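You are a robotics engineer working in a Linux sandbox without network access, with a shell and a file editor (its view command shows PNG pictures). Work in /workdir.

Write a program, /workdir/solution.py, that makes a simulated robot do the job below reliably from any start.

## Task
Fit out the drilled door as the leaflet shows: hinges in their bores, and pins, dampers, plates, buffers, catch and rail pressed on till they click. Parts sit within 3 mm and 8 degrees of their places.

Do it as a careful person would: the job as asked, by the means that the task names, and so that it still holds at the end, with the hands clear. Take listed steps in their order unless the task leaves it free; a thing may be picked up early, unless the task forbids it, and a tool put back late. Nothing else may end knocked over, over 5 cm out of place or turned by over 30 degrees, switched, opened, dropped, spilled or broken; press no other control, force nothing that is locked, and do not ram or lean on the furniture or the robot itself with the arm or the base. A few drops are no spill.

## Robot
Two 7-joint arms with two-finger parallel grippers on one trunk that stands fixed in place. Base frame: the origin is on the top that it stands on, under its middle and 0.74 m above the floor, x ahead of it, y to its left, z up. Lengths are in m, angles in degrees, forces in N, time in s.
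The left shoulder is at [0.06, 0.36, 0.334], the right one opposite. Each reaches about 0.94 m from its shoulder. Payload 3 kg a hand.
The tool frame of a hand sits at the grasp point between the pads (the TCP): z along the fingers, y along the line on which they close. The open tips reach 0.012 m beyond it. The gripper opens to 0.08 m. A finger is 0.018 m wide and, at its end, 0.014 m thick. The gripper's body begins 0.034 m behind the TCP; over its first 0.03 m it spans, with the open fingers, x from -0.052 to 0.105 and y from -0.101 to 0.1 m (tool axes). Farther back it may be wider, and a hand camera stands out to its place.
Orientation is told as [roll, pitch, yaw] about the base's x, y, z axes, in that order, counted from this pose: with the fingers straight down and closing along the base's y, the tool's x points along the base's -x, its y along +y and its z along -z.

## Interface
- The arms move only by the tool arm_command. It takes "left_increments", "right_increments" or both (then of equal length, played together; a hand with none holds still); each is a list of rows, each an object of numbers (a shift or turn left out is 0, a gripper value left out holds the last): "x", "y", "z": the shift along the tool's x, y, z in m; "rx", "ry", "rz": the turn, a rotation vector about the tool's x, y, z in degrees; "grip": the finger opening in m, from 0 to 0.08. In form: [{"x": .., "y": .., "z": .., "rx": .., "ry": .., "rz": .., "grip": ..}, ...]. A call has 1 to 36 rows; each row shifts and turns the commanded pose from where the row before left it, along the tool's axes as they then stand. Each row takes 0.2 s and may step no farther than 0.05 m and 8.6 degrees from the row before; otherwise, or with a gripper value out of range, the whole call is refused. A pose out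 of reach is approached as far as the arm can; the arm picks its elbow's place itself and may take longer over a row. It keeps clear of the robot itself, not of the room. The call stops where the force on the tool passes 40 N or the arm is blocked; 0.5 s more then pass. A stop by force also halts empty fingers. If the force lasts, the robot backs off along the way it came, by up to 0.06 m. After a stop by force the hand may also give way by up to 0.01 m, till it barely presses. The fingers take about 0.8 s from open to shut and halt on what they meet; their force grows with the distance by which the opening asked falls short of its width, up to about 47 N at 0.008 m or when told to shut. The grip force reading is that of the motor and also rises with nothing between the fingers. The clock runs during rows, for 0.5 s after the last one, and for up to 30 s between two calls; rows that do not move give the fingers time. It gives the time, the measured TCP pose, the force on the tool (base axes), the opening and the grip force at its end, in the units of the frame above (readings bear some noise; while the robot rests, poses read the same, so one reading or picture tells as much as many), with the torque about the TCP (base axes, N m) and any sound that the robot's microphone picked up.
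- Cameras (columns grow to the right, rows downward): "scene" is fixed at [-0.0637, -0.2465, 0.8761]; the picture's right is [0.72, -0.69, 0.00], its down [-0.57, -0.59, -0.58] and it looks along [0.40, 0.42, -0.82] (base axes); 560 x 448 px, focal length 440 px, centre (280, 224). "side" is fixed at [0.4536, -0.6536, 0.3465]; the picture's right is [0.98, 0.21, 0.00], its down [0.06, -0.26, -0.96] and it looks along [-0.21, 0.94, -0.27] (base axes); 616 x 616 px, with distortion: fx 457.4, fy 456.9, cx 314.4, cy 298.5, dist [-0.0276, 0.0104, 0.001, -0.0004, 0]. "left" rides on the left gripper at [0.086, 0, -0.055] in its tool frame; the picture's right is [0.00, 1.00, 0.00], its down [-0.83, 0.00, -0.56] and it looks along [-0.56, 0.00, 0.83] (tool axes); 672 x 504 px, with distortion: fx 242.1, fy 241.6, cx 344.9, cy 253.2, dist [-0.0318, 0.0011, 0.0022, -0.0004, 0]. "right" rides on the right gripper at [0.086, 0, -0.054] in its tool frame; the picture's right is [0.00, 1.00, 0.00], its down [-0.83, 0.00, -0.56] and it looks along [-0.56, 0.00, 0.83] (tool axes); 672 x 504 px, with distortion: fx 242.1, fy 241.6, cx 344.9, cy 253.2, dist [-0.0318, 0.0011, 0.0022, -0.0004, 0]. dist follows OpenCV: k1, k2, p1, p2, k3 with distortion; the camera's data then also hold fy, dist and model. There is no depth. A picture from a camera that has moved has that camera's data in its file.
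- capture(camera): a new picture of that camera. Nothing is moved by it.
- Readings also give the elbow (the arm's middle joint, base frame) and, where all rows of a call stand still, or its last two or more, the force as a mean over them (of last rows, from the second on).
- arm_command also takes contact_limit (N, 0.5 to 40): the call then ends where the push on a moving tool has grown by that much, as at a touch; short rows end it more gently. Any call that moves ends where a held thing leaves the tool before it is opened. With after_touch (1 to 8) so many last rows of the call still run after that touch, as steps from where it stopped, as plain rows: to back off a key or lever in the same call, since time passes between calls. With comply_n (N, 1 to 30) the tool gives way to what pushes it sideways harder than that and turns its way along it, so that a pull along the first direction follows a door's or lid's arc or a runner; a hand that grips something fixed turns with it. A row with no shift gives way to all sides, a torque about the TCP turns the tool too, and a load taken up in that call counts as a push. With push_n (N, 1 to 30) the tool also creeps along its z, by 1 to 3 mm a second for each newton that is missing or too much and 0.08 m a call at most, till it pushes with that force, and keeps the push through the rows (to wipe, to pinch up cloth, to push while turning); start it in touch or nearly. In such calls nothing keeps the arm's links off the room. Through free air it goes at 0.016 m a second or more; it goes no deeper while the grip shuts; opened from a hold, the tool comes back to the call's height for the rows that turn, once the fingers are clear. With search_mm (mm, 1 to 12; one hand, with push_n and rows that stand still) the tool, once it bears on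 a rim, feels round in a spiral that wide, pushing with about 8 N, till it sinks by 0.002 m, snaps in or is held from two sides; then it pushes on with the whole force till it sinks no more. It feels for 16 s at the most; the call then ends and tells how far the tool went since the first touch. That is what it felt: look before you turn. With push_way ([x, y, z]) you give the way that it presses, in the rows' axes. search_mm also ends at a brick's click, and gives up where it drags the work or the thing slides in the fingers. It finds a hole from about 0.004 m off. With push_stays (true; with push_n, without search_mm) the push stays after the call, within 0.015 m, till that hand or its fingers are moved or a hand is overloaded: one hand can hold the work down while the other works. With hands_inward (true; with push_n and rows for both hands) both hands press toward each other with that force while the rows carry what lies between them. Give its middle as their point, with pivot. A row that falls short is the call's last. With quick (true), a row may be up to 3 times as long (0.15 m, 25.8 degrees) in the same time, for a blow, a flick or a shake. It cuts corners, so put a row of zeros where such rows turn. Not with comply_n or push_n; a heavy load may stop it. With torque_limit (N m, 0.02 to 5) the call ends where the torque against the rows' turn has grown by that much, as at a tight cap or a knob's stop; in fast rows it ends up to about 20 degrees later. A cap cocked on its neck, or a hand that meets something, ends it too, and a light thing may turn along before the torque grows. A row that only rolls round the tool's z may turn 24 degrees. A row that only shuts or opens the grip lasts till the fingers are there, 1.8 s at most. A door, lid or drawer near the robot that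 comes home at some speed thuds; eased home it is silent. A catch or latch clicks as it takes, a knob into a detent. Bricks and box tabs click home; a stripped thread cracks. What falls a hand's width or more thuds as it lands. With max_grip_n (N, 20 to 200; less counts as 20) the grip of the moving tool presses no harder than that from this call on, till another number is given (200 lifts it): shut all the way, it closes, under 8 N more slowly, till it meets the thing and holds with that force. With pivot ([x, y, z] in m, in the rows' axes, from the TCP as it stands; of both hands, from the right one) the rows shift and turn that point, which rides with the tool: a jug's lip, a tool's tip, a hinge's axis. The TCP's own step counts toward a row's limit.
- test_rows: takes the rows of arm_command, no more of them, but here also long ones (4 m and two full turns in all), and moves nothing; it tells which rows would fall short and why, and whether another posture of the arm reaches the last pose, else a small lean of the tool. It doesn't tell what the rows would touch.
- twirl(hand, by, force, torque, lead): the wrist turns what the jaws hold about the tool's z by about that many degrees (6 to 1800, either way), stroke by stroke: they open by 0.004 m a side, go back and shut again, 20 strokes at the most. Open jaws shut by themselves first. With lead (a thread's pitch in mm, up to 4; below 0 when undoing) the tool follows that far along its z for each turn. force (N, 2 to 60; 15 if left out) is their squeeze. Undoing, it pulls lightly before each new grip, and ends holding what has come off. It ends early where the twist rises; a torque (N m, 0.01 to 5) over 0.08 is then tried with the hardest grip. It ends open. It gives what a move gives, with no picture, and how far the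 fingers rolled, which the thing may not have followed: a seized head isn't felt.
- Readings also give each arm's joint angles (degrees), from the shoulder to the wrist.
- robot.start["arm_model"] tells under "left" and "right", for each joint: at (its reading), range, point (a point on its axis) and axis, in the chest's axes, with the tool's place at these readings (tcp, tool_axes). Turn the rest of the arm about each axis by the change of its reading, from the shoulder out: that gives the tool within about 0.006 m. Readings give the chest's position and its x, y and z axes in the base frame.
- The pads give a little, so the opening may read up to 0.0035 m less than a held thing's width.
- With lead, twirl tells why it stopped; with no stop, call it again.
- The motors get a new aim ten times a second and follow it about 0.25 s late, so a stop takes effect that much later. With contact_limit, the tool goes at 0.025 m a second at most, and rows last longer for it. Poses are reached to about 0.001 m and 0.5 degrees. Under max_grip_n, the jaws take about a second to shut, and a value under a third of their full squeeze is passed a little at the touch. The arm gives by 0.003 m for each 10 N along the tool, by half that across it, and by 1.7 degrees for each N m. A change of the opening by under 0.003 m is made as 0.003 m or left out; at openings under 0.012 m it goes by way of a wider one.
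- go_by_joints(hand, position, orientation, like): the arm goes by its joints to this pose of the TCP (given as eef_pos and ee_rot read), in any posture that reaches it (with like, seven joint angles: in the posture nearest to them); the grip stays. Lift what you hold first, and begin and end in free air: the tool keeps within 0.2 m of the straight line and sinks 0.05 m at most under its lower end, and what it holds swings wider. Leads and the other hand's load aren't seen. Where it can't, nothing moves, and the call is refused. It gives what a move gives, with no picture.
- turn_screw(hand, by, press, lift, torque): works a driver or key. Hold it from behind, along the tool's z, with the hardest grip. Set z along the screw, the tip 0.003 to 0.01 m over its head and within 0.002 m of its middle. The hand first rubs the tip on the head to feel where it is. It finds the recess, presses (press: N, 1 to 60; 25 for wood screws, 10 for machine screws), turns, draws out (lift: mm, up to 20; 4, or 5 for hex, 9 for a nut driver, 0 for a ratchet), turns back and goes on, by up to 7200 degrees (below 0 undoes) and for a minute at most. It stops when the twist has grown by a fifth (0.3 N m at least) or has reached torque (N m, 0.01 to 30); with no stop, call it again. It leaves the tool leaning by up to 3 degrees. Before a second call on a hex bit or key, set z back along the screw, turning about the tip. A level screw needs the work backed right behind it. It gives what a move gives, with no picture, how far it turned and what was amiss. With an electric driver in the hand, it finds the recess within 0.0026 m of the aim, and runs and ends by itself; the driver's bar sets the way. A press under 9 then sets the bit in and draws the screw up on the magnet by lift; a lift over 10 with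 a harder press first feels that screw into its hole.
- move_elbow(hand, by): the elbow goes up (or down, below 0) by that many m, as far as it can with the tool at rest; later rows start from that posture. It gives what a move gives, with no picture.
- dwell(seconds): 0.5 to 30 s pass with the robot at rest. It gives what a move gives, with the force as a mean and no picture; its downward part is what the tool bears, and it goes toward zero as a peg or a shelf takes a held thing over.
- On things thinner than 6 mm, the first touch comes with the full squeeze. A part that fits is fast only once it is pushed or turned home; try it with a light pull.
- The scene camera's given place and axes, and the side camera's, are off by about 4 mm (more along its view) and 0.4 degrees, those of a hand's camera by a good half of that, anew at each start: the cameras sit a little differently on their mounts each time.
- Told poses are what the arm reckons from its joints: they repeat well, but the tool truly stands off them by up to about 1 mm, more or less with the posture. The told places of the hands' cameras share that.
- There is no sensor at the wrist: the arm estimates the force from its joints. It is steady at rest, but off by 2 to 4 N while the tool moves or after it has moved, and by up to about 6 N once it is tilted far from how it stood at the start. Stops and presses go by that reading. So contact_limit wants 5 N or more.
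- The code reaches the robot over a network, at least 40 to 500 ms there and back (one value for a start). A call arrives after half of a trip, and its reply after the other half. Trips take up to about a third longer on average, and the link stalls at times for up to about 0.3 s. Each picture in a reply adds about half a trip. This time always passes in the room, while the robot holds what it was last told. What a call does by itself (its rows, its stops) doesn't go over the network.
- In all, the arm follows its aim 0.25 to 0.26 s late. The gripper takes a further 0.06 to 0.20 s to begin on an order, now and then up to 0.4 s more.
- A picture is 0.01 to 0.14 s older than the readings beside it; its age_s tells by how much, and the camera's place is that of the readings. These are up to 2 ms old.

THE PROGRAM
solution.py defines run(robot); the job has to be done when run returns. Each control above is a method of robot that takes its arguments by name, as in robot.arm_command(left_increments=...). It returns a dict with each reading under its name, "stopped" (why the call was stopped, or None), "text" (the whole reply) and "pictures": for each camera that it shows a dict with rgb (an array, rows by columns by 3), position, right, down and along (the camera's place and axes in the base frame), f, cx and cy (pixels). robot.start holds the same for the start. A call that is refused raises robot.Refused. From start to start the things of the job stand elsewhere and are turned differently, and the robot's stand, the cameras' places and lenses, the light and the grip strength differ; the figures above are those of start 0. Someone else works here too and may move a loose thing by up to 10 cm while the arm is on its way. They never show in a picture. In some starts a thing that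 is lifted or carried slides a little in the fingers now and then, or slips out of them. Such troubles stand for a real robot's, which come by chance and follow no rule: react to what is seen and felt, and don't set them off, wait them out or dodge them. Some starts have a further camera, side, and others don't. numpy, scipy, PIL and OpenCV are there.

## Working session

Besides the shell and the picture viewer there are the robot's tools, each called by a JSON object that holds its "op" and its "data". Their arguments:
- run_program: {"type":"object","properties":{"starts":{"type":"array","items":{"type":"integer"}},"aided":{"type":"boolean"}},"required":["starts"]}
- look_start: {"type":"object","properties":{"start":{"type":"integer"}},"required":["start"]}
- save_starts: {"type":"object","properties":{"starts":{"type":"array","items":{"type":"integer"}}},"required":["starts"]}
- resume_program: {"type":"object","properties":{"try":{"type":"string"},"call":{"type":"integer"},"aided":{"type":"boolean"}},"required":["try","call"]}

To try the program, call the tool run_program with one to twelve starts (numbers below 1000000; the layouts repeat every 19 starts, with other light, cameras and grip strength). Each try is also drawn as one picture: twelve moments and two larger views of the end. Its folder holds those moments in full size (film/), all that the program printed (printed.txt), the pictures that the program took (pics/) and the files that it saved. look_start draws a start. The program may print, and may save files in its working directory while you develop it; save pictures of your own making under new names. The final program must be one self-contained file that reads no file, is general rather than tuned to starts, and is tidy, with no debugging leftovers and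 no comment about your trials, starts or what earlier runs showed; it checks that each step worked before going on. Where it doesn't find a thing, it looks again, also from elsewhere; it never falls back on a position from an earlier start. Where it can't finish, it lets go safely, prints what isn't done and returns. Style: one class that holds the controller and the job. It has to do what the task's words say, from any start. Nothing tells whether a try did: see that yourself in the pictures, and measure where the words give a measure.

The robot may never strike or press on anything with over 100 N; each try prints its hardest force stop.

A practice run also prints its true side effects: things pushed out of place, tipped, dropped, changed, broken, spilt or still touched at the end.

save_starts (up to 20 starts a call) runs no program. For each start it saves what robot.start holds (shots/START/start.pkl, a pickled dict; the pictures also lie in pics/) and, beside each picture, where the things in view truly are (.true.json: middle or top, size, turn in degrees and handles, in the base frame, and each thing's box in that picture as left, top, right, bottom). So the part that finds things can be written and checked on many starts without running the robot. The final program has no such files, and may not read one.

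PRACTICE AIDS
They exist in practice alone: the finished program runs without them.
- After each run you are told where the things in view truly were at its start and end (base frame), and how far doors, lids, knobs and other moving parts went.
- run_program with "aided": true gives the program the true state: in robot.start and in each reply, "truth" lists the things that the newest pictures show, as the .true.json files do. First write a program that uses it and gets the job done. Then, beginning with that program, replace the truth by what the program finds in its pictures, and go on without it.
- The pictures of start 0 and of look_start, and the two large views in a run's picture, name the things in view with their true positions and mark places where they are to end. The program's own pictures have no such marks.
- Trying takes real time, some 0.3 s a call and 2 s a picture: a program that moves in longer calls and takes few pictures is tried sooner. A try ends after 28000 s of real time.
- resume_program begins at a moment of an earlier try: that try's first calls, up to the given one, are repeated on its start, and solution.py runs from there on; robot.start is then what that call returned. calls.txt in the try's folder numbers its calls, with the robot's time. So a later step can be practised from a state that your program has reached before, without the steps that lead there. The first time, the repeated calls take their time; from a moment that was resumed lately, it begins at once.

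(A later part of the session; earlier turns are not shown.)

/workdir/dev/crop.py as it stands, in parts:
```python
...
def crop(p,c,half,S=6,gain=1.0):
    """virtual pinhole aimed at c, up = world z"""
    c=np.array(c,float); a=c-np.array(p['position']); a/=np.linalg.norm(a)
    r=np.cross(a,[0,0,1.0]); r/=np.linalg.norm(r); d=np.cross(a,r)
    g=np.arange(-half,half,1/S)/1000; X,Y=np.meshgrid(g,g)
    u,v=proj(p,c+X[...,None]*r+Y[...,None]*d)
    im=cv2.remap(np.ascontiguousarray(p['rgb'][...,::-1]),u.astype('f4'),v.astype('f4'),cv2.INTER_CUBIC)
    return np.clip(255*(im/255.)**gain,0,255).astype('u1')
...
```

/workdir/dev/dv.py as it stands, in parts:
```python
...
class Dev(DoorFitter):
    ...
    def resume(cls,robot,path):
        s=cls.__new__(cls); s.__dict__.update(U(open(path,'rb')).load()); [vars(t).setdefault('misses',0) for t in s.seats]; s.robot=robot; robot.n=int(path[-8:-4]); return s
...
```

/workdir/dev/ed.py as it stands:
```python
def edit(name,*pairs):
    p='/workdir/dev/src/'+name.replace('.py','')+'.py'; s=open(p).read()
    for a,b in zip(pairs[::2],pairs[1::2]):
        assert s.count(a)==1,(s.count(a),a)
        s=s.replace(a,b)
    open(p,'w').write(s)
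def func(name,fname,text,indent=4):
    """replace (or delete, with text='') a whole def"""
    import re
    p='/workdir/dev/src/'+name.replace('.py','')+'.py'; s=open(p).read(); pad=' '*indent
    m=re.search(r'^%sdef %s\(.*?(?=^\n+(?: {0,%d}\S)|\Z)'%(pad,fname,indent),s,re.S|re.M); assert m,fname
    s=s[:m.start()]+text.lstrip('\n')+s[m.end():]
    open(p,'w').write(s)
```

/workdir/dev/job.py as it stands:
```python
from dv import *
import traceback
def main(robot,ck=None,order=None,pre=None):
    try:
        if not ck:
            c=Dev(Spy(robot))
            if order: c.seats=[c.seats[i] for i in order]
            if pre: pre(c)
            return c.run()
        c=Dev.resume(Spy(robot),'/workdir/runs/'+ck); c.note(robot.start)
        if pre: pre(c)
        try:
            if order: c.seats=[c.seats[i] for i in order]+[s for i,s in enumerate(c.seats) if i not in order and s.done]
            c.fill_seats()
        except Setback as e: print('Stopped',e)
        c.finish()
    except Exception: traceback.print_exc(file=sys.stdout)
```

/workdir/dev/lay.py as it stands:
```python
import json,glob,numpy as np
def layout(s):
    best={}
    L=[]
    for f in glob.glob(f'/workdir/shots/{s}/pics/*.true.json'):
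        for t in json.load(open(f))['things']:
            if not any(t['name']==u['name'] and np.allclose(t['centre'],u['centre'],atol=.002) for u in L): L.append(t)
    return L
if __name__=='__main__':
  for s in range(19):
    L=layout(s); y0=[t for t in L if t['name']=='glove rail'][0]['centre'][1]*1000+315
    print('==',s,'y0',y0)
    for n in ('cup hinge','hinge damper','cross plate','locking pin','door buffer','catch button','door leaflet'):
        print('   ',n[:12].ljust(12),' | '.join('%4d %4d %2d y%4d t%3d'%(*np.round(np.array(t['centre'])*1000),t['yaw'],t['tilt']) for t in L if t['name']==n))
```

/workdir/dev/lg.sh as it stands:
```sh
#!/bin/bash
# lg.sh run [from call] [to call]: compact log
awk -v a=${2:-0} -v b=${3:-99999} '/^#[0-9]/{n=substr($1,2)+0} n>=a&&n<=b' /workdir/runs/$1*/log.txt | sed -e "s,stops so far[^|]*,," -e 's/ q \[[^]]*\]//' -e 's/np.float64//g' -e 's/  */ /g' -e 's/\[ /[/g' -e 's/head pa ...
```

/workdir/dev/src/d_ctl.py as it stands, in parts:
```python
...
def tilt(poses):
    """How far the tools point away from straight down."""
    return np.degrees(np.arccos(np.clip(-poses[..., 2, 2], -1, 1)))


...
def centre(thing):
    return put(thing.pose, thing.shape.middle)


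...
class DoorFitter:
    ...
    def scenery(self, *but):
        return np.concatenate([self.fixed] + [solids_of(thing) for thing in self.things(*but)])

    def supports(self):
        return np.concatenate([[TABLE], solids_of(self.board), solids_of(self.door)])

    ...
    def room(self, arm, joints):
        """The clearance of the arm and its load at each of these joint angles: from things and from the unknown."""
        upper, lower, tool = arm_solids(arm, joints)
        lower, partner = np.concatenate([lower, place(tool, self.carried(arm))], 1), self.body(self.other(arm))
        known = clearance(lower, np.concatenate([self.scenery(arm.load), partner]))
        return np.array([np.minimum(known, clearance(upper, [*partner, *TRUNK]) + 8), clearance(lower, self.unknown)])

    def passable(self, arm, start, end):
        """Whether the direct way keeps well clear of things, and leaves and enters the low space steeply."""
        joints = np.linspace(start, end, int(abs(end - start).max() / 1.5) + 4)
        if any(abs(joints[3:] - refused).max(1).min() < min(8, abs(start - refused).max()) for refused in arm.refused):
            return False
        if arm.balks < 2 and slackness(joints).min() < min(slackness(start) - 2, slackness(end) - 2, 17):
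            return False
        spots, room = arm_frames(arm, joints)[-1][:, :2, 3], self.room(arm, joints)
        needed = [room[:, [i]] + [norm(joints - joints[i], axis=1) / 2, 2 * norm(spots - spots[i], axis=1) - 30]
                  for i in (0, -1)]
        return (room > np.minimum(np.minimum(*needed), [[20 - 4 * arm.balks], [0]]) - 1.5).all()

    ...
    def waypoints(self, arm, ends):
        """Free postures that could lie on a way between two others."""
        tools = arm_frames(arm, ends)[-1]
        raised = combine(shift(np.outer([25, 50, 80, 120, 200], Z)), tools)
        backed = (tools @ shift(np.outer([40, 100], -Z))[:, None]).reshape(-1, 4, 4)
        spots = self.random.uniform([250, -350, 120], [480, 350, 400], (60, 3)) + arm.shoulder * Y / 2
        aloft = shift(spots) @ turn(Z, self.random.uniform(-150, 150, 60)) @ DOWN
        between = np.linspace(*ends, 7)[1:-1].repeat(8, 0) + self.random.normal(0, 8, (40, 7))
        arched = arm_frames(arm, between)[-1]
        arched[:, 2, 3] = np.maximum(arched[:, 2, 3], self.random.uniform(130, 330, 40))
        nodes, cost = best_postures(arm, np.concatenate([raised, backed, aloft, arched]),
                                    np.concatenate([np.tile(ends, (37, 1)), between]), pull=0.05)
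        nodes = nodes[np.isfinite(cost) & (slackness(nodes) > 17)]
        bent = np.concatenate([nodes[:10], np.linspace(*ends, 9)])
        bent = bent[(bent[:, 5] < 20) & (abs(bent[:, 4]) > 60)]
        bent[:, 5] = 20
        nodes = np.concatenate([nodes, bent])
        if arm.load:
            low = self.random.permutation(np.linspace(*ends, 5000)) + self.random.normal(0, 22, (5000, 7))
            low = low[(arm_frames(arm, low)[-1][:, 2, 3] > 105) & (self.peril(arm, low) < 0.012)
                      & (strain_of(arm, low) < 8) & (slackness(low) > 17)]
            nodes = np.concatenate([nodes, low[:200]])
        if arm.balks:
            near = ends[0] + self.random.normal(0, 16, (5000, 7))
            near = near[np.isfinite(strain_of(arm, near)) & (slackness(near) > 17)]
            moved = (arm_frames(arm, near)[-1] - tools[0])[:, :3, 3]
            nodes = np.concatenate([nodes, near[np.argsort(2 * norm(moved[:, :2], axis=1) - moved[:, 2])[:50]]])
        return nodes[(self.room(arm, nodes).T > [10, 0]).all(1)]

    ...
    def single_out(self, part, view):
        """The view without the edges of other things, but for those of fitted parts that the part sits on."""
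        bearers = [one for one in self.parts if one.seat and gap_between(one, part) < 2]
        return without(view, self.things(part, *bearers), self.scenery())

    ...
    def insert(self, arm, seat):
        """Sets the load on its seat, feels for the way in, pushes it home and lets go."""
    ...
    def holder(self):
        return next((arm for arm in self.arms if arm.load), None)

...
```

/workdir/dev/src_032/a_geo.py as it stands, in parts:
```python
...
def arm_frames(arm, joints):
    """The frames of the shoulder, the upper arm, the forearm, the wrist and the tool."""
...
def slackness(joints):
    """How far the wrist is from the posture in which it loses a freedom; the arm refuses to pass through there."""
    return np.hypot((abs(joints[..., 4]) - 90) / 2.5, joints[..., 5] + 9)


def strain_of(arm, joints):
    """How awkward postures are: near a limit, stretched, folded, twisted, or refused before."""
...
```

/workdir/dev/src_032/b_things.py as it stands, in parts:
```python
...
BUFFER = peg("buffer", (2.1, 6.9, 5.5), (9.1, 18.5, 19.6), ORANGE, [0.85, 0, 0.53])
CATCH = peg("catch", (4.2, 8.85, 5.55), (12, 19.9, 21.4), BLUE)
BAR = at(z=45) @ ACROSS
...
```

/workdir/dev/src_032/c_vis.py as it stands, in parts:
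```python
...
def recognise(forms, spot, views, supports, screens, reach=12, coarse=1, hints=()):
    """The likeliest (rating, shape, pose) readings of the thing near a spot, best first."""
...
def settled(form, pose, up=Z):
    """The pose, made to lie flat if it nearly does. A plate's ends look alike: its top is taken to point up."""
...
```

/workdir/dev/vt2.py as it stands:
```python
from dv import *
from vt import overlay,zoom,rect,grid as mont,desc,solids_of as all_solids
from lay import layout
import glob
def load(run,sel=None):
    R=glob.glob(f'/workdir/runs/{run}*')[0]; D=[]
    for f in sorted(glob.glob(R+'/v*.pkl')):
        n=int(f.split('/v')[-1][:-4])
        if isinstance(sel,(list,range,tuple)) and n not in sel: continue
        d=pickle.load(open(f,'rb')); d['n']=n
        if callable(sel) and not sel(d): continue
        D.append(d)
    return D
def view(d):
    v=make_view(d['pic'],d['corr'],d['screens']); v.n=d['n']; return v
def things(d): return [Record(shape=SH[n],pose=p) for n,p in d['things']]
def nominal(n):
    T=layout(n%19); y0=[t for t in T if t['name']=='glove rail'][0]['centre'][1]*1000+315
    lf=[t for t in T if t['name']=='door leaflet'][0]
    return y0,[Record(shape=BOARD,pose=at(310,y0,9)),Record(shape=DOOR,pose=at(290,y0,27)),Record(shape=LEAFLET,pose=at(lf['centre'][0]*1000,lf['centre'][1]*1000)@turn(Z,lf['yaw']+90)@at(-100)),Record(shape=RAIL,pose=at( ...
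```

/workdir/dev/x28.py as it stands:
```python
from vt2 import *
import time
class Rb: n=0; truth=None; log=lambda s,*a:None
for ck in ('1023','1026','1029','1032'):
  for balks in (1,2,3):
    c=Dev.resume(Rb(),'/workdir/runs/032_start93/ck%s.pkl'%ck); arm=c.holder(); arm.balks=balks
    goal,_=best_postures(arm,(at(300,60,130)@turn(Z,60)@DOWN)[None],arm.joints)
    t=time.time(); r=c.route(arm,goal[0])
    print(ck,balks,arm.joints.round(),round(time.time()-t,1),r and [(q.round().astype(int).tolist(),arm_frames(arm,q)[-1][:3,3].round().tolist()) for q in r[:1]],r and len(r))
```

```bash
cd /workdir/runs/032_start92; grep -n "view" log.txt | awk -F'view' '{print $2}' | tail -42 | head -20; cat /workdir/dev/src/c_vis.py | sed -n 150,320p
```

```text
 147 fill_seats/insert/sight_door
 148 fill_seats/press/sight_door
 149 fetch/inspect/examine/close_
 150 fetch/inspect/examine/close_
 151 fetch/inspect/examine/close_
 152 fill_seats/fetch/take/approach
 153 fill_seats/hand_over/sight_load
 154 fill_seats/look_round/survey
 155 fill_seats/look_round/survey
 156 fill_seats/look_round/survey
 157 fill_seats/look_round/survey
 158 fetch/inspect/examine/close_
 159 fetch/inspect/examine/close_
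 160 fetch/inspect/examine/close_
 161 fill_seats/fetch/take/approach
 162 fetch/inspect/examine/close_
 163 fetch/inspect/examine/close_
 164 fetch/inspect/examine/close_
 165 fill_seats/fetch/take/approach
 166 fill_seats/insert/hold_over/sight_load
        i, j = np.nonzero(lengths)
        stride = [1, maps.shape[2]]
        index = way[i, j] * maps[0].size + np.round(pixels[i, j]).astype(int) @ stride
        score = colouring(form, poses, view, screens, nudges)
        for k, nudge in enumerate(np.round(nudges).astype(int) @ stride):
            score[:, k] += np.bincount(i, lengths[i, j] * (maps.take(index + nudge, mode="clip") - 0.45), len(poses))
        scores = scores + score / len(views)
    return scores


def rating(form, pose, views, screens):
    """How strongly the views speak for a shape at a pose, in mm of edge."""
    total = 0
    for view in views:
        _, pixels, normals, lengths = (part[0] for part in outline(form, pose[None], view, screens))
        total += lengths @ (nearest_edges(view, pixels, normals, 1.3)[1] - 0.3)
        total += colouring(form, pose[None], view, screens).item()
    return total / len(views)


def scan(form, guess, frame, spread, views, screens, random, toll=0):
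    """The best (rating, pose) of many round a guess, for a shiny thing whose reflections mimic edges.

    Spread is how far it may be shifted and turned in the frame; each such distance from the guess costs the toll.
    """
    def judged(pose):
        pose = fit(form, pose, views, screens, np.divide(spread, 3), (2, 1.5, 1.2, 1, 0.8), frame)[0]
        move = inv(frame) @ pose @ inv(guess) @ frame
        return rating(form, pose, views, screens) - toll * norm(np.r_[move[:3, 3], turn_vector(move)] / spread), pose

    readings = [judged(guess)]
    for scale in 1, 1, 0.5, 0.5, 0.25:
        moves = random.normal(0, scale, (300, 6)) * spread
        poses = random.choice([pose for _, pose in readings], 300)
        poses = frame @ shift(moves[:, :3]) @ turn(moves[:, 3:]) @ inv(frame) @ poses
        scores = sweep(form, poses, np.zeros((1, 3)), views, screens, 1 + scale)[:, 0]
        readings += [judged(pose) for pose in poses[np.argsort(-scores)[:8]]]
        readings = sorted(readings, key=lambda reading: -reading[0])[:3]
    return readings[0]


def floor(points, solids):
    """The height of the highest of the upright solids under each point."""
    local = (points - solids[:, None, :3, 3]) @ solids[:, :3, :3]
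    under = (abs(local[..., :2]) <= solids[:, 3:, :2]).all(2)
    return (under * (solids[:, 2, 3:] + solids[:, 3, 2:3])).max(0)


def resting_poses(form, spot, supports):
    """Poses in which the shape could rest about a spot: flat, leaning over a step, or stuck in a hole."""
    around = spot + put(turn(Z, np.arange(0, 360, 45)), [[0.8 * form.radius, 0, 0]])[:, 0]
    heights = floor(around, supports)
    downhill = (heights.mean() - heights) @ (around - spot)
    leans = [(np.eye(4), height) for height in np.unique(np.round(np.r_[heights, floor(spot[None], supports)]))]
    if np.ptp(heights) > 3 and not form.shaft:
        leans.append((turn(unit(np.cross(Z, downhill)), 22), heights.min()))
    groups = []
    for down, (lean, height) in product(form.rests, leans):
        upright = np.eye(4)
        upright[:3, :3] = Rotation.align_vectors([-Z], [down])[0].as_matrix()
        is_round = len(form.turned) == 2 and abs(down[2]) == 1
        poses = lean @ turn(Z, np.arange(0, 1 if is_round else 360, 10.0)) @ upright @ shift(-form.middle)
        lowest = put(poses, form.edges[:, :3])[..., 2].min(1)
        groups.append(shift(spot * [1, 1, 0] + np.outer(height - lowest, Z)) @ poses)
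        if form.shaft and down[2] == -1 and height > 20:
            groups += [at(z=-depth) @ groups[-1] for depth in (form.shaft / 2, form.shaft)]
    return groups


def recognise(forms, spot, views, supports, screens, reach=12, coarse=1, hints=()):
    """The likeliest (rating, shape, pose) readings of the thing near a spot, best first."""
    shifts = grid(reach, reach, 2 * coarse).reshape(-1, 3)
    shifts = shifts[norm(shifts, axis=1) <= reach + coarse]
    guesses = []
    for form in forms:
        groups = resting_poses(form, spot, supports)
        scores = sweep(form, np.concatenate(groups), shifts, views, screens, 1.5 * coarse)
        best = []
        for poses, score in zip(groups, np.split(scores, np.cumsum([len(poses) for poses in groups]))):
            for _ in range(min(2, len(poses))):
                i, j = np.unravel_index(score.argmax(), score.shape)
                best.append((score[i, j], form, shift(shifts[j]) @ poses[i]))
                score[np.arange(i - 3, i + 4) % len(score)] = -np.inf
        guesses += sorted(best, key=lambda guess: -guess[0])[:6]
    guesses.sort(key=lambda guess: -guess[0])
    readings = []
    for form, pose in [guess[1:] for guess in guesses[:8 // coarse]] + list(hints):
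        pose = fit(form, pose, views, screens, (3 * coarse, 3 * coarse, 1.5, 4, 4, 8),
                   (5,) * (coarse - 1) + (2.5, 2, 1.5, 1.2, 1))[0]
        readings.append((rating(form, pose, views, screens), form, pose))
    return sorted(readings, key=lambda reading: -reading[0])


def without(view, things, screens):
    """A copy of the view that lacks the edges of known things."""
    known = np.zeros(view.tensor.shape, np.float32)
    for thing in things:
        _, pixels, normals, lengths = (part[0] for part in outline(thing.shape, thing.pose[None], view, screens))
        half = 0.7 * thing.shape.step * sharpness(view, thing.pose[:3, 3]) + 1
        for pixel, (u, v) in zip(pixels[lengths > 0], normals[lengths > 0]):
            ends = np.round([pixel + half * np.array([v, -u]), pixel - half * np.array([v, -u])]).astype(int)
            cv2.line(known, *ends.tolist(), (u * u - v * v, 2 * u * v), 7)
    alike = (known * view.tensor).sum(2, keepdims=True) > 0.5 * norm(view.tensor, axis=2, keepdims=True)
    return Record(**{**vars(view), "tensor": view.tensor * ~alike})


def grid(half_x, half_y, step):
    """A table of level points about the origin."""
    x, y = (step * np.arange(-(half // step), half // step + 1) for half in (half_x, half_y))
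    return np.stack(np.meshgrid(x, y, [0.0], indexing="ij"), -1)[:, :, 0]


def locate(form, guess, reach, views, screens):
    """The pose of a large shape that stands within reach of a guess, and the share of its edges that match."""
    poses = combine(shift(grid(*reach, 24)), guess, turn(Z, np.arange(-12, 13, 3)))
    shifts = grid(8, 8, 8).reshape(-1, 3)
    scores = sweep(form, poses, shifts, views, screens, 9)
    fits = [fit(form, shift(shifts[scores[i].argmax()]) @ poses[i], views, screens, (20, 20, 0.001, 0.001, 0.001, 5),
                (5, 5, 4, 3, 2.5, 2, 1.5, 1.5)) for i in np.argsort(-scores.max(1))[:5]]
    pose, matched, visible = max(fits, key=lambda result: result[1])
    return pose, matched / (visible + 100)


def prominence(points, views, screens):
    """How much each point of a table of points 3 mm apart stands out in all views, by each tint and by edges."""
    total, weights = 0, 0.05
    for view in views:
        energy, way = norm(view.tensor, axis=2), view.pose[:3, 3] - points
        cues = sample(np.dstack([view.tints, energy / (energy + 0.045 ** 2)]), project(view, points))
        weight = (in_sight(view, points.reshape(-1, 3), screens).reshape(way.shape[:2])
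                  * (view.focus[0] * way[..., 2] / (way ** 2).sum(2)) ** 2)[..., None]
        total, weights = total + weight * np.sqrt(cv2.GaussianBlur(cues, (0, 0), 1.2)), weights + weight
    cues = (total / weights) ** 2
    return np.dstack([cv2.GaussianBlur(cues[..., :3], (0, 0), 0.8), cv2.GaussianBlur(cues[..., 3], (0, 0), 3.5)])


def clearest(views, point, screens, count):
    """Those of the views that show a point and what is round it best."""
    around = point + grid(8, 8, 8).reshape(-1, 3)
    worth = np.array([in_sight(view, around, screens).mean() * sharpness(view, point)
                      * unit(view.pose[:3, 3] - point)[2] for view in views])
    return [views[i] for i in np.argsort(-worth)[:count] if worth[i] > 0.4 * worth.max()]


def settled(form, pose, up=Z):
    """The pose, made to lie flat if it nearly does. A plate's ends look alike: its top is taken to point up."""
    if form is PLATE and pose[:3, 2] @ up < 0:
        pose = pose @ form.flip
    for down in -Z, *form.rests:
        lean = np.cross(pose[:3, :3] @ unit(down), -Z)
        if pose[2, :3] @ unit(down) < -0.995:
            pivot = put(pose, form.middle)
            return shift(pivot) @ turn(np.degrees(lean)) @ shift(-pivot) @ pose
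    return pose


def discover(points, ground, views, supports, screens):
    """The (rating, shape, pose) of the small parts that the views show on the given ground."""
    readings = []
    kinds = ([PIN], [BUFFER], [CATCH], [HINGE, DAMPER, PLATE])
    scores = np.moveaxis(prominence(points, views, screens), 2, 0) * ground
    for forms, score, least in zip(kinds, scores, (0.27, 0.3, 0.15, 0.27)):
        for spot in points[(score == cv2.dilate(score, np.ones((7, 7)))) & (score > least)]:
            if best := clearest(views, spot, screens, 4):
                readings += recognise(forms, spot, best, supports, screens, 0.3 * forms[0].radius + 4)[:1]
    parts = []
    for rated, form, pose in sorted(readings, key=lambda reading: -reading[0]):
        if rated > form.evidence and all(clearance(place(pose, form.solids), place(other_pose, other.solids))
                                             > (-0.5 if other.shaft else 3) for _, other, other_pose in parts):
            parts.append((rated, form, settled(form, pose)))
    return parts
```

```bash
cd /workdir/dev; cat > x29.py <<'E'
from vt2 import *
import time
class Rb: n=0; truth=None; log=lambda s,*a:None
c=Dev.resume(Rb(),'/workdir/runs/032_start93/ck1023.pkl'); arm=c.holder(); arm.balks=1
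q=arm.joints; T=arm_frames(arm,q)[-1]
print(q,c.room(arm,q[None]).T,slackness(q),arm.refused)
near=q+c.random.normal(0,16,(5000,7)); near=near[np.isfinite(strain_of(arm,near))&(slackness(near)>17)]
mv=(arm_frames(arm,near)[-1]-T)[:,:3,3]
near=near[np.argsort(2*norm(mv[:,:2],axis=1)-mv[:,2])[:50]]
for n in near[:25]:
    J=np.linspace(q,n,8); r=c.room(arm,J)
    print(n.round(),(arm_frames(arm,n)[-1]-T)[:3,3].round(),r[0].round(),r[1].round()[[0,3,7]],slackness(J).min().round(),c.passable(arm,q,n))
E
python3 x29.py
```

```text
[-22.5   5.7  11.5 173.9 -71.5  -0.2   0.7] [[ -8.  -50.5]] 11.497825881443848 [array([-50. ,  -6. ,  83.2, 171.4, 130.7,   2.5,  58.5])]
[-16. -43.  -0. 171. -66. -25.  -2.] [146.  -3. 356.] [-8.  1. 10. 20. 20. 20. 20. 20.] [-50.  20.  20.] 8.0 False
[  -8.  -23.    5.  153. -123.  -27.    3.] [118.  77. 249.] [-8. 20. 20. 20. 20. 20. 20. 20.] [-50.  20.  20.] 2.0 False
[-12.  12.  12. 167. -84.  15.  13.] [  2.  -1. -29.] [-8. -1.  6. 12. 16. 16. 12.  8.] [-50. -48. -55.] 11.0 True
[-29.   7.  32. 169. -73.  23.  14.] [  7. -12. -11.] [-8. -4.  1.  5. 10. 14. 15. 12.] [-50. -48. -51.] 11.0 True
[-16. -43.   7. 170. -49.   2. -16.] [162. -60. 305.] [-8.  1. 10. 20. 20. 20. 20. 20.] [-50.  20.  20.] 11.0 False
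[ -8.  10.   3. 171. -57.   6.   3.] [ 14.  -7. -19.] [-8. -7. -5. -2.  1.  4.  7. 11.] [-50. -47. -49.] 11.0 True
[ -9.  -3.  18. 170. -76.  23. -11.] [40. -1. 28.] [-8. -3.  3.  8. 14. 20. 20. 20.] [-50. -45. -25.] 11.0 False
[-16.  -2.  24. 170. -63.  28.  24.] [ 21. -30.  17.] [-8. -5. -0.  4.  8. 13. 16. 15.] [-50. -50. -39.] 11.0 False
[-25. -27.  16. 143. -75. -28.   8.] [247.  57. 447.] [-8. 20. 20. 20. 20. 20. 20. 20.] [-50.  20.  20.] 7.0 False
[ -6.  18.  -0. 168. -55.   3.   2.] [  2.  -7. -48.] [ -8.  -6.  -4.  -1.   3.   4.  -4. -11.] [-50. -49. -63.] 11.0 True
[ -8.  14.   7. 169. -59.  11.  30.] [-13.   0. -38.] [ -8.  -7.  -4.  -2.  -4.  -9. -13. -14.] [-50. -51. -52.] 11.0 False
[ -3.  -1.  11. 169. -82.  19. -11.] [42.  6. 21.] [-8. -1.  6. 13. 20. 20. 20. 20.] [-50. -47. -32.] 11.0 False
[  4. -11.   9. 171. -71.  21.  -0.] [61. 25. 65.] [-8. -3.  2.  7. 13. 19. 20. 20.] [-50. -31.   9.] 11.0 False
[  -9.   -0.    6.  168. -103.   13.   -1.] [ 39. -21.  20.] [-8.  2. 11. 19. 20. 20. 20. 20.] [-50. -45. -33.] 11.0 False
[-25.   6.  29. 169. -90.  27.  -3.] [ 15. -28.  -7.] [-8. -1.  6. 13. 19. 20. 20. 20.] [-50. -48. -53.] 11.0 False
[-27. -45.  12. 168. -65.   7. -19.] [ 154. -114.  312.] [-8.  4. 15. 20. 20. 20. 20. 20.] [-50.  20.  20.] 11.0 False
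[-23.   3.  21. 169. -68.   7.  31.] [43. 10. 13.] [-8. -4.  0.  5.  9. 14. 18. 19.] [-50. -46. -37.] 11.0 False
[ -5.   6.  17. 169. -69.  18.   1.] [  3.  34. -10.] [-8. -5. -1.  4.  8.  6.  0. -3.] [-50. -49. -48.] 11.0 True
[  -7.  -13.   25.  170. -118.   15.    5.] [52. 53. 71.] [-8.  5. 15. 20. 20. 20. 20. 20.] [-50. -28.  14.] 11.0 False
[-12.   9.  -4. 170. -97. -27.  13.] [-4. 66. 53.] [-8. -1.  4.  9. 14. 17. 19. 20.] [-50. -32.   1.] 4.0 False
[-39. -16.  51. 170. -78.   9.   5.] [70. 25. 67.] [-8. -1.  7. 14. 20. 20. 20. 20.] [-50. -18.  10.] 11.0 False
[  0.   7.   6. 168. -77.  12. -14.] [22. 30. -7.] [-8. -2.  4. 10. 16. 15. 11.  6.] [-50. -52. -51.] 11.0 False
[ -37.   15.   -9.  171. -108.  -25.  -21.] [-37. -39.  25.] [-8. -2.  2.  4.  4.  3.  0. -6.] [-50. -44. -26.] 2.0 False
[-16.  -0.  15. 169. -65.  15.  -5.] [ 47. -21.  19.] [-8. -4.  1.  6. 11. 16. 20. 20.] [-50. -46. -33.] 11.0 False
[-37.  15.  27. 169. -48.  10.  -7.] [ 14. -23. -30.] [-8. -6. -3.  2.  8. 14. 10.  6.] [-50. -49. -56.] 11.0 True
```

```bash
cd /workdir/runs/032_start92; python3 - <<'E'
import pickle,numpy as np
from PIL import Image
ims=[]
for k in (158,159,160,162,163,164,165,166):
    d=pickle.load(open('v%03d.pkl'%k,'rb')); p=d['pic']
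    P=np.array([.284,.043,.034]) if k<166 else d['T'][:3,3]/1000+d['T'][:3,2]*.008
    v=P-np.array(p['position']); z=v@p['along']; u=p['cx']+p['f']*(v@p['right'])/z; w=p['cy']+p['f']*(v@p['down'])/z
    ims.append(Image.fromarray(p['rgb']).crop((int(u-35),int(w-35),int(u+35),int(w+35))).resize((280,280),Image.BICUBIC))
    print(k,[(t['name'],np.round(np.array(t['centre'])*1000),t['yaw'],t['tilt']) for t in d['truth'] if 'buffer' in t['name'] and t['centre'][1]>-.1])
M=Image.new('RGB',(1120,560))
for i,m in enumerate(ims): M.paste(m,(i%4*280,i//4*280))
M.save('/tmp/a.png')
E
grep -E "inspect buffer|TRUTH buffer|found buffer" log.txt | tail -8
```

```text
158 [('door buffer', array([284.,  43.,  34.]), -51.0, 57)]
159 [('door buffer', array([284.,  43.,  34.]), -51.0, 57)]
160 [('door buffer', array([284.,  43.,  34.]), -51.0, 57)]
162 [('door buffer', array([284.,  43.,  34.]), -51.0, 57)]
163 [('door buffer', array([284.,  43.,  34.]), -51.0, 57)]
164 [('door buffer', array([284.,  43.,  34.]), -51.0, 57)]
165 [('door buffer', array([284.,  43.,  34.]), -51.0, 57)]
166 [('door buffer', array([204., 249., 103.]), -51.0, 57)]
    found buffer [ 213.2 -310.3    8.7] 24.18
    inspect buffer buffer 54.22 -0.02 [ 340.8 -278.8   16.4]
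    TRUTH buffer [ 341. -278.   16.] yaw 46.0 tilt 90 mine-true [-0.2 -0.8  0.4] my tilt 90 yaw -131
    found buffer [282.2  40.2  30.5] 33.87
    inspect buffer buffer 26.21 -1.0 [281.7  39.4  37.5]
    TRUTH buffer [284.  43.  34.] yaw -51.0 tilt 57 mine-true [-2.3 -3.6  3.5] my tilt 180 yaw 90
    inspect buffer buffer 30.08 1.0 [281.7  40.2  31.4]
    TRUTH buffer [284.  43.  34.] yaw -51.0 tilt 57 mine-true [-2.3 -2.8 -2.6] my tilt 0 yaw -90
```

View /tmp/a.png

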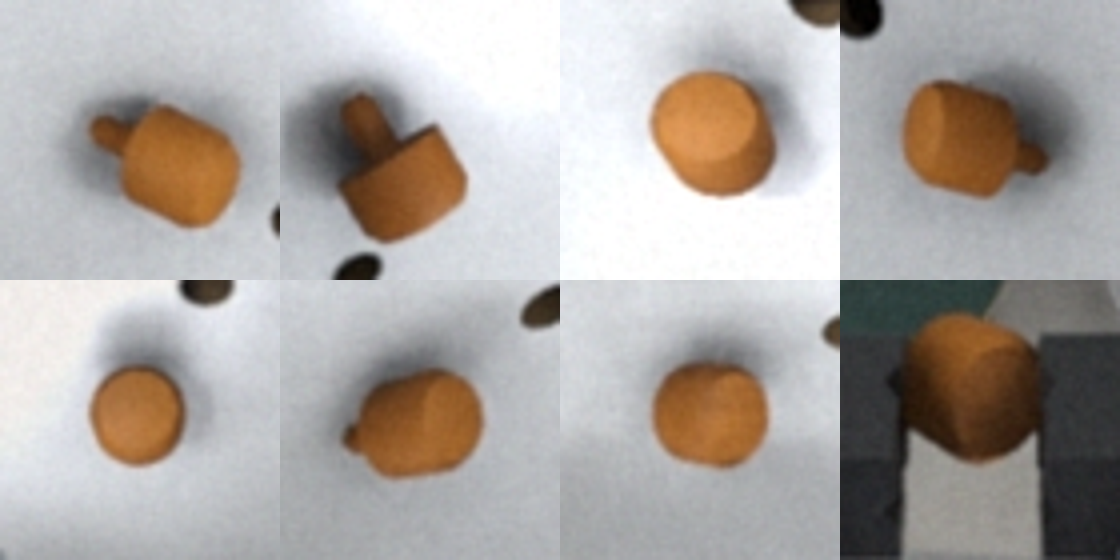

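```bash
cd /workdir/dev; python3 - <<'E'
import re,glob,collections
S=collections.defaultdict(collections.Counter)
for f in sorted(glob.glob('/workdir/runs/0[23]*_*/log.txt')):
    prev=''
    for l in open(f):
        if 'TRUTH' in l and 'inspect' in prev:
            m=re.search(r'TRUTH (\w+) .* tilt (\d+) mine-true \[(.*)\] my tilt (\d+)',l)
            t,my=int(m.group(2)),int(m.group(4))
            if t>5 and t<85 or abs(min(my,180-my)-t)>10: S[m.group(1)][(t,my)]+=1
        prev=l
for k,v in S.items(): print(k,sorted(v.items()))
E
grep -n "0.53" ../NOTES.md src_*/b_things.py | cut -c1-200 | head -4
```

```text
pin [((77, 76), 2), ((77, 77), 10), ((77, 78), 11), ((77, 79), 10), ((77, 80), 12), ((77, 81), 5), ((77, 82), 3), ((77, 90), 1), ((78, 79), 1), ((90, 13), 1), ((90, 107), 1), ((180, 180), 1)]
plate [((18, 17), 5), ((18, 18), 1), ((177, 180), 1), ((178, 180), 2), ((179, 180), 1)]
hinge [((19, 19), 4), ((19, 20), 3), ((115, 116), 1)]
buffer [((57, 0), 1), ((57, 180), 1), ((122, 122), 5), ((180, 180), 14)]
damper [((19, 18), 1), ((19, 19), 3), ((23, 22), 2), ((23, 23), 3), ((24, 23), 2), ((24, 24), 5), ((30, 28), 1), ((30, 29), 10), ((30, 30), 4), ((180, 180), 2)]
rail [((78, 90), 1)]
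catch [((67, 68), 1), ((67, 70), 1)]
src_017/b_things.py:173:BUFFER = peg("buffer", (2.25, 7, 5.5), (9, 18.3, 20), ORANGE, [0.85, 0, 0.53])
src_020/b_things.py:174:BUFFER = peg("buffer", (2.1, 6.9, 5.5), (9.1, 18.5, 19.6), ORANGE, [0.85, 0, 0.53])
src_023/b_things.py:199:BUFFER = peg("buffer", (2.1, 6.9, 5.5), (9.1, 18.5, 19.6), ORANGE, [0.85, 0, 0.53])
src_024/b_things.py:200:BUFFER = peg("buffer", (2.1, 6.9, 5.5), (9.1, 18.5, 19.6), ORANGE, [0.85, 0, 0.53])
```

```bash
cd /workdir/dev; python3 - <<'E'
from ed import *
edit('d_ctl', """            near = near[np.isfinite(strain_of(arm, near)) & (slackness(near) > 17)]
            moved = (arm_frames(arm, near)[-1] - tools[0])[:, :3, 3]
            nodes = np.concatenate([nodes, near[np.argsort(2 * norm(moved[:, :2], axis=1) - moved[:, 2])[:50]]])
""", """            near = near[(arm_frames(arm, near)[-1][:, 2, 3] > 105) & np.isfinite(strain_of(arm, near))]
            aside = norm((arm_frames(arm, near)[-1] - tools[0])[:, :2, 3], axis=1)
            nodes = np.concatenate([nodes, near[np.argsort(aside)[:60]]])
""",
"""        needed = [room[:, [i]] + [norm(joints - joints[i], axis=1) / 2, 2 * norm(spots - spots[i], axis=1) - 30]
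""","""        slope = 2 / (1 + arm.balks)
        needed = [room[:, [i]] + [norm(joints - joints[i], axis=1) / 2, slope * norm(spots - spots[i], axis=1) - 30]
""")
edit('b_things','ORANGE, [0.85, 0, 0.53])','ORANGE, [0.85, 0, 0.53], [0.85, 0, -0.53])','(12, 19.9, 21.4), BLUE)','(12, 19.9, 21.4), BLUE, [0.92, 0, -0.39])')
E
python3 x28.py; cat vt2.py | head -40
```

```text
1023 1 [-22.   6.  12. 174. -72.  -0.   1.] 0.5 [([25, -11, 21, 165, -21, 50, 7], [277.0, -210.0, 125.0])] 2
1023 2 [-22.   6.  12. 174. -72.  -0.   1.] 0.4 [([30, -7, 9, 156, -23, 38, -9], [373.0, -141.0, 159.0])] 2
1023 3 [-22.   6.  12. 174. -72.  -0.   1.] 0.1 [([10, 1, 5, 162, -38, 12, 11], [417.0, -235.0, 106.0])] 2
1026 1 [-27.   6.  15. 174. -74.   1.   3.] 0.7 [([32, -18, 14, 166, -21, 40, -11], [309.0, -158.0, 167.0])] 2
1026 2 [-27.   6.  15. 174. -74.   1.   3.] 0.2 [([10, -6, 22, 159, -23, 38, 6], [364.0, -200.0, 128.0])] 2
1026 3 [-27.   6.  15. 174. -74.   1.   3.] 0.2 [([10, -6, 22, 159, -23, 38, 6], [364.0, -200.0, 128.0])] 2
1029 1 [-27.   6.  15. 174. -74.   1.   3.] 0.9 [([19, -25, 32, 162, 0, 39, 6], [320.0, -112.0, 213.0])] 2
1029 2 [-27.   6.  15. 174. -74.   1.   3.] 0.4 [([12, -5, 8, 162, -51, 37, 12], [391.0, -284.0, 121.0])] 2
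1029 3 [-27.   6.  15. 174. -74.   1.   3.] 0.2 [([-11, 0, 23, 160, -32, 18, 7], [432.0, -271.0, 113.0])] 2
1032 1 [-27.   6.  15. 174. -74.   1.   3.] 0.8 [([3, -13, 48, 164, -57, 53, -24], [342.0, -215.0, 157.0])] 2
1032 2 [-27.   6.  15. 174. -74.   1.   3.] 0.1 [([-1, -1, 18, 161, -38, 20, 8], [412.0, -244.0, 112.0])] 2
1032 3 [-27.   6.  15. 174. -74.   1.   3.] 0.1 [([-1, -1, 18, 161, -38, 20, 8], [412.0, -244.0, 112.0])] 2
from dv import *
from vt import overlay,zoom,rect,grid as mont,desc,solids_of as all_solids
from lay import layout
import glob
def load(run,sel=None):
    R=glob.glob(f'/workdir/runs/{run}*')[0]; D=[]
    for f in sorted(glob.glob(R+'/v*.pkl')):
        n=int(f.split('/v')[-1][:-4])
        if isinstance(sel,(list,range,tuple)) and n not in sel: continue
        d=pickle.load(open(f,'rb')); d['n']=n
        if callable(sel) and not sel(d): continue
        D.append(d)
    return D
def view(d):
    v=make_view(d['pic'],d['corr'],d['screens']); v.n=d['n']; return v
def things(d): return [Record(shape=SH[n],pose=p) for n,p in d['things']]
def nominal(n):
    T=layout(n%19); y0=[t for t in T if t['name']=='glove rail'][0]['centre'][1]*1000+315
    lf=[t for t in T if t['name']=='door leaflet'][0]
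    return y0,[Record(shape=BOARD,pose=at(310,y0,9)),Record(shape=DOOR,pose=at(290,y0,27)),Record(shape=LEAFLET,pose=at(lf['centre'][0]*1000,lf['centre'][1]*1000)@turn(Z,lf['yaw']+90)@at(-100)),Record(shape=RAIL,pose=at(310,y0-315,14)@turn(Z,90))]
```

```bash
cd /workdir/dev; cat > x30.py <<'E'
from vt2 import *
class Rb: n=0; truth=None; log=lambda s,*a:None
c=Dev.resume(Rb(),'/workdir/runs/032_start92/ck0753.pkl')
part=[p for p in c.parts if p.shape is BUFFER and abs(centre(p)[0]-284)<10][0]
for sel in ([158,159,160],[162,163,164]):
    V=[c.single_out(part,view(d)) for d in load('032_start92',sel)]
    for r,f,p in recognise(SMALL_PARTS,centre(part),V,c.supports(),c.scenery(part))[:2]:
        p=settled(f,p); print(round(r,1),f.name,put(p,f.middle).round(1),180-tilt(p))
E
python3 x30.py; cat > ../solution.py <<'E'
import sys; sys.path.insert(0,'/workdir/dev')
from job import main
def run(robot): main(robot,'032_start93/ck1020.pkl')
E
sed -n 1019,1021p ../runs/032_start93/calls.txt
```

```text
1019 1807.2 s arm_command
1020 1809.3 s arm_command
1021 1810.4 s arm_commandTraceback (most recent call last):
  File "/workdir/dev/x30.py", line 3, in <module>
    c=Dev.resume(Rb(),'/workdir/runs/032_start92/ck0753.pkl')
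  File "/workdir/dev/dv.py", line 36, in resume
    s=cls.__new__(cls); s.__dict__.update(U(open(path,'rb')).load()); [vars(t).setdefault('misses',0) for t in s.seats]; s.robot=robot; robot.n=int(path[-8:-4]); return s
                                            ~~~~^^^^^^^^^^^
FileNotFoundError: [Errno 2] No such file or directory: '/workdir/runs/032_start92/ck0753.pkl'
```

```bash
cd /workdir/dev; ls ../runs/032_start92/ck07*; sed -i 's/ck0753/ck0754/' x30.py; python3 x30.py
```

```text
../runs/032_start92/ck0705.pkl
../runs/032_start92/ck0726.pkl
../runs/032_start92/ck0734.pkl
../runs/032_start92/ck0744.pkl
../runs/032_start92/ck0754.pkl
../runs/032_start92/ck0773.pkl
../runs/032_start92/ck0785.pkl
../runs/032_start92/ck0786.pkl
../runs/032_start92/ck0787.pkl
../runs/032_start92/ck0788.pkl
../runs/032_start92/ck0789.pkl
../runs/032_start92/ck0790.pkl
../runs/032_start92/ck0791.pkl
../runs/032_start92/ck0792.pkl
../runs/032_start92/ck0793.pkl
../runs/032_start92/ck0794.pkl
../runs/032_start92/ck0795.pkl
../runs/032_start92/ck0796.pkl
../runs/032_start92/ck0797.pkl
../runs/032_start92/ck0798.pkl
../runs/032_start92/ck0799.pkl
53.7 buffer [283.2  42.6  33.5] 58.05524741433986
26.9 buffer [282.   39.6  30.8] 0.0009463829585456551
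59.4 buffer [283.1  43.4  33.6] 58.05450100074202
38.2 buffer [282.2  43.6  33.3] 58.048199729973106
```

{"op": "resume_program", "data": {"try": "032_start93", "call": 1020, "aided": true}}

```text
start 93: the program ran to its end; ended at 2111 s after 170 calls; force stops 2, the hardest at 42 N; side effects: none; picture: runs/033_start93/film.png
truly, at the start (base frame, m): cup hinge middle [0.52, 0.372, 0.035], turned -180.0 degrees; cup hinge middle [0.347, 0.378, 0.044], turned 91.0 degrees; hinge damper middle [0.298, 0.519, 0.011], turned -164.0 degrees; cross plate middle [0.236, 0.34, 0.021], turned -90.0 degrees; hinge damper middle [0.219, 0.501, 0.011], turned -151.0 degrees; cross plate middle [0.147, 0.486, 0.01], turned 32.0 degrees; locking pin middle [0.345, -0.109, 0.015], turned 117.0 degrees; locking pin middle [0.206, -0.178, 0.015], turned 38.0 degrees; locking pin middle [0.242, -0.18, 0.015], turned 105.0 degrees; locking pin middle [0.131, -0.189, 0.006], turned 32.0 degrees; door buffer middle [0.346, -0.314, 0.007], turned 165.0 degrees; door buffer middle [0.297, -0.318, 0.007], turned 31.0 degrees; catch button middle [0.231, -0.291, 0.011], turned -132.0 degrees; glove rail middle [0.31, -0.22, 0.04], turned 0.0 degrees; door leaflet middle [0.565, 0.095, 0.133], turned -90.0 degrees; drilled door middle [0.29, 0.095, 0.018], turned -90.0 degrees
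truly, at the end (base frame, m): cup hinge middle [0.38, -0.008, 0.05], turned -89.0 degrees; cup hinge middle [0.379, 0.202, 0.05], turned -90.0 degrees; hinge damper middle [0.381, 0.202, 0.048], turned -90.0 degrees; cross plate middle [0.389, 0.202, 0.071], turned -91.0 degrees; hinge damper middle [0.382, -0.008, 0.048], turned -89.0 degrees; cross plate middle [0.39, -0.008, 0.071], turned -89.0 degrees; locking pin middle [0.373, -0.032, 0.028], turned 37.0 degrees; locking pin middle [0.373, 0.178, 0.028], turned 60.0 degrees; locking pin middle [0.373, 0.016, 0.028], turned -91.0 degrees; locking pin middle [0.372, 0.226, 0.028], turned -9.0 degrees; door buffer middle [0.201, 0.251, 0.028], turned 148.0 degrees; door buffer middle [0.202, -0.059, 0.028], turned 135.0 degrees; catch button middle [0.203, 0.096, 0.026], turned 153.0 degrees; glove rail middle [0.266, 0.096, 0.042], turned -90.0 degrees; chopstick middle [0.176, -0.67, 0.002], turned -90.0 degrees; chopstick middle [0.16, -0.67, 0.002], turned -90.0 degrees
Trying again: the right hand is stopped on its way
The door is fitted out.
```

```bash
cd /workdir/dev; W=200 ./lg.sh 033_start93 1020 1030 | grep -v -E "CHECKPOINT|view "; n=$(awk '/^#[0-9]/{n=substr($1,2)} /stopped on its way/{print n; exit}' ../runs/033_start93/log.txt); W=230 ./lg.sh 033_start93 $((n-4)) $((n+3)) | grep -v -E "CHECKPOINT|view "; for r in 032_start93 033_start93 032_start68 032_start96; do grep -i -E "force (on|stop|pass)|40 N|overload" ../runs/$r/log.txt | sed -e 's/stops so far[^|]*//' -e 's/  */ /g' | cut -c1-250 | head -3; done
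```

```text
#1021 t1816 R [-11.3 -17.2 -52.4] x3 -> [301.2 -316.5 51. ] [-0.6 -1.7 60.1] F [-1. 1.5 0.1] gap 14.3 right hand out of reach, approached as far as the arm can: row 1 (row 1: joint 4 at its end (1 is 
#1022 t1818 R [3.5 -19.4 -53.7] x3 -> [301.9 -317. 52.6] [-0.5 -1.8 60.1] F [-0.9 0.8 -0.1] gap 14.3 right hand out of reach, approached as far as the arm can: row 1 (row 1: joint 4 at its end (1 is a
#1023 t1821 R J err [0.1 0.2 0.3] dq 0 -> [380.1 -266.7 114.2] [-16.8 14.7 111.5] F [-0.2 1.6 -0.6] gap 14.3 
#1024 t1823 R J err [-0.1 0.8 0.1] dq 3 -> [429.8 -96.7 122.8] [-6.8 15.8 137.5] F [-0.1 1.4 -0.1] gap 14.3 
#1025 t1825 R J err [-0.4 0.1 -0.2] dq 1 -> [313.4 98.8 106.9] [-0.7 -1.8 167.9] F [0.1 1.3 -0.2] gap 14.3 
#1026 t1826 R [1.9 0.6 49.3] x4 -> [314.4 98.3 57.7] [-0.5 -1.8 168.4] F [-1.5 0.8 -0.8] gap 14.3 
#1027 t1831 R [-0.1 -0. 20.2] x21 {cl: 5} -> [313.9 98.3 43. ] [-0.4 -1.8 168.3] F [-0.6 1.6 0.7] gap 14.3 | row 18 (right hand): TOUCH
#1028 t1832 R [-0. -0. -0.6] x1 -> [314. 98.2 44. ] [-0.4 -1.8 168.3] F [-0.2 1.3 0.3] gap 14.3 
#1029 t1833 R [0 0 0] x1 [21.8] -> [313.9 98.2 43.9] [-0.4 -1.8 168.3] F [0.1 1.5 0.4] gap 21.3 
#1030 t1834 R [-0. -0. -35.] x3 -> [314.6 97.9 78.5] [-0.4 -1.8 168.3] F [0.1 1.1 0. ] gap 21.3 
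#1099 t1950 R J err [-0. 0. 0.3] dq 1 -> [392.1 -657. 346.1] [-17.2 -0.3 2.2] F [-0.4 2.5 -0.1] gap 25.2 
#1100 t1952 R J err [0. 0.3 -0.4] dq 3 -> [486.5 -593.3 278.8] [-26.6 14. 55.7] F [-0.6 2.3 0.5] gap 25.2 
#1101 t1954 R J err [-0.1 0.3 -0.3] dq 2 -> [522.6 -444.5 192.3] [-18.1 29. 119.4] F [0.2 3.6 0.4] gap 25.2 
#1102 t1956 R J err [0.1 -0.2 0.1] dq 2 -> [245.6 -290.3 104.1] [0. 0.3 -134.8] F [-0.5 0.8 -0.7] gap 25.2 
#1103 t1958 R [-11. -11.1 42.5] x4 -> [233.4 -290.1 71.4] [0.3 -0.3 -135.2] F [-0.8 1.2 0. ] gap 25.2 | row 4 (right hand): the arm was blocked (arm near the robot's body); the commanded pose is now the measured one
 SETBACK the right hand is stopped on its way
#1104 t1959 R [8.3 8.6 -32.8] x2 -> [245.9 -290.1 104.2] [0.2 -0.1 -135.2] F [-0.3 1.7 -0.5] gap 25.2 
#1105 t1961 R J err [-0.3 -0.1 0.2] dq 3 -> [490.8 -256.4 155. ] [-10.9 33.8 146.7] F [-0.6 2.2 0.3] gap 25.2 
#1106 t1963 R J err [0.3 -0.1 -0.1] dq 2 -> [575.9 -371.9 248.3] [-29.5 21.2 61.8] F [0.7 4.1 0.5] gap 25.2 
#416 t745 w1176 R [0.1 0.1 8. ] x8 -> [371. 23.7 55. ] [ -0.4 -0.7 105.1] F [-2.1 0.8 8.5] gap 0.0 q [51, 22, 0, 138, 1, 19, -55] | stopped in row 5 (right hand): the force on the tool passed its limit at 41 N (the readings are from after the stop); 
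#815 t1440 w2121 R [0. 0. 8.] x9 -> [391.7 -7.7 94.8] [-0.6 -0.3 0.4] F [ 0.6 -0.9 3.5] gap 18.5 q [40, 15, 6, 140, -5, 25, 50] | stopped in row 6 (right hand): the force on the tool passed its limit at 43 N (the readings are from after the stop); th
#527 t981 w1597 R [1.7 0.1 7.8] x8 -> [374.3 73.6 57. ] [ -0.4 -12.2 60.4] F [-2.8 3.9 -1.2] gap 1.8 q [50, 26, 4, 137, -3, 5, -4] | stopped in row 5 (right hand): the force on the tool passed its limit at 42 N (the readings are from after the stop);
#436 t782 w1295 R [0. 0. 0.] x8 {'push_n': 30, 'push_way': [0.02, -0.0, 1.0]} -> [368.9 57.9 51.3] [ 0.2 -1.1 -105.1] F [0.1 0.2 0. ] gap 0.0 q [13, 33, 37, 129, -41, 31, -172] heard: snap | | stopped in row 3 (right hand): the force on the tool pass
#437 t783 w1297 R [ -0.6 0.1 -30. ] x2 -> [368.9 57.8 81.5] [ 0.2 -1.1 -105.2] F [ 1.9 -0.1 0.2] gap 0.0 q [10, 29, 41, 130, -37, 33, -175] 
#438 t784 w1297 R [ -0.4 0.1 -22.7] x2 -> [369.1 57.7 103.6] [ 0.2 -1.1 -105.2] F [ 1.6 -1. 0.4] gap 0.0 q [7, 26, 44, 131, -34, 35, -178] 
```

```bash
cd /workdir/runs; grep -h -o -E "the arm was blocked[^;]*" 0[23]*/log.txt | sort | uniq -c; grep -E "the arm was blocked" 0[23]*/log.txt | sed -e 's/stops so far[^|]*//' -e 's/  */ /g' -e 's/\/log.txt//' -e 's/; the commanded.*//' -e 's/ w[0-9]* / /' | cut -c1-260; grep -h -o "stops so far[^|]*" 033_start93/log.txt | tail -1
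```

```text
     13 the arm was blocked (arm near the robot's body)
027_start36:#784 t1337 R [ -0. 0. -35.] x3 -> [371.2 -11.3 77.2] [ 0.4 -44.8 0.1] F [0.3 0.7 1. ] gap 28.5 q [128, 51, -56, 153, 21, -12, 65] | stopped in row 3 (right hand): the arm was blocked (arm near the robot's body)
027_start36:#809 t1382 R [-31.9 -11.3 50.5] x5 -> [ 284.5 -328.8 67. ] [ 0. 14.8 -147.7] F [ 0.9 0.5 -0.4] gap 11.1 q [54, 0, -34, 169, 140, 5, 28] | stopped in row 5 (right hand): the arm was blocked (arm near the robot's body)
027_start36:#905 t1542 R [-31.9 -11.5 49.5] x5 -> [ 281.7 -329. 61.6] [ 0.1 14.6 -147.4] F [ 1.4 0.4 -0.8] gap 10.7 q [54, 2, -34, 169, 141, 7, 27] | stopped in row 5 (right hand): the arm was blocked (arm near the robot's body)
027_start36:#925 t1578 R [-31.8 -10.8 49.9] x5 -> [ 288.6 -328.3 79.2] [ 0.2 14.8 -149.5] F [-0.4 0.1 -0.4] gap 11.1 q [57, -3, -38, 169, 140, 2, 29] | stopped in row 4 (right hand): the arm was blocked (arm near the robot's body)
027_start36:#942 t1610 R [-31.7 -10.1 50.1] x5 -> [ 288.4 -328.9 78.3] [ 0.1 15. -149.6] F [ 0.5 -0.1 0. ] gap 11.4 q [56, -3, -38, 169, 140, 2, 29] | stopped in row 4 (right hand): the arm was blocked (arm near the robot's body)
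029_start75:#949 t2091 R [-15.8 -3.5 44. ] x4 -> [ 222. -259. 68.9] [ 0. -0.3 -122. ] F [ 2.4 -0.2 1. ] gap 11.7 q [76, 10, -59, 166, -139, -12, -81] | stopped in row 4 (right hand): the arm was blocked (arm near the robot's body)
029_start98:#170 t343 R [ 0. 0.8 21.1] x2 -> [ 220.4 -387.2 55.2] [ 1.6 -8.5 139.4] F [-2.5 1. 1. ] gap 20.9 q [22, 17, -50, 166, -130, -17, -37] | stopped in row 2 (right hand): the arm was blocked (arm near the robot's body)
029_start98:#171 t344 R [-0.7 0.9 17.4] x2 -> [ 219.1 -386.1 50.1] [ 1.6 -8.6 139.5] F [ 0.3 1.1 -0.4] gap 20.9 q [18, 17, -48, 167, -128, -16, -40] | stopped in row 2 (right hand): the arm was blocked (arm near the robot's body)
029_start98:#172 t345 R [ 0.3 1. 12.1] x1 -> [ 219.1 -386. 50.3] [ 1.6 -8.6 139.5] F [-0.2 0.8 0.1] gap 20.9 q [18, 17, -48, 167, -128, -16, -40] | stopped in row 1 (right hand): the arm was blocked (arm near the robot's body)
030_start58:#94 t208 L [ 30.5 9. -46.6] x3 -> [401.4 504.6 107. ] [ 0.5 15.2 -153.4] F [-1.2 1.1 0.3] gap 16.0 q [-101, 8, 62, 161, -78, 3, -116] | stopped in row 1 (left hand): the arm was blocked (arm near the robot's body)
030_start77:#854 t1465 L [24.6 27.8 68.7] x6 -> [201.2 173.8 97.1] [ -0.5 -47.4 47.4] F [-2.2 1.6 2.6] gap 16.3 q [-30, 5, 104, 167, -53, 60, -191] | stopped in row 5 (left hand): the arm was blocked (arm near the robot's body)
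030_start97:#594 t1100 L [ -0. -0.2 -34. ] x7 -> [245.8 268.7 51.6] [ -0.3 0. 111.2] F [ 0.6 -0.6 -1.1] gap 21.4 q [49, 11, -43, 168, -119, -8, -122] | stopped in row 6 (left hand): the arm was blocked (arm near the robot's body)
033_start93:#1103 t1958 R [-11. -11.1 42.5] x4 -> [ 233.4 -290.1 71.4] [ 0.3 -0.3 -135.2] F [-0.8 1.2 0. ] gap 25.2 q [71, 9, -63, 166, -141, -12, -76] | stopped in row 4 (right hand): the arm was blocked (arm near the robot's body)
stops so far: 3, the hardest at 42 N
```

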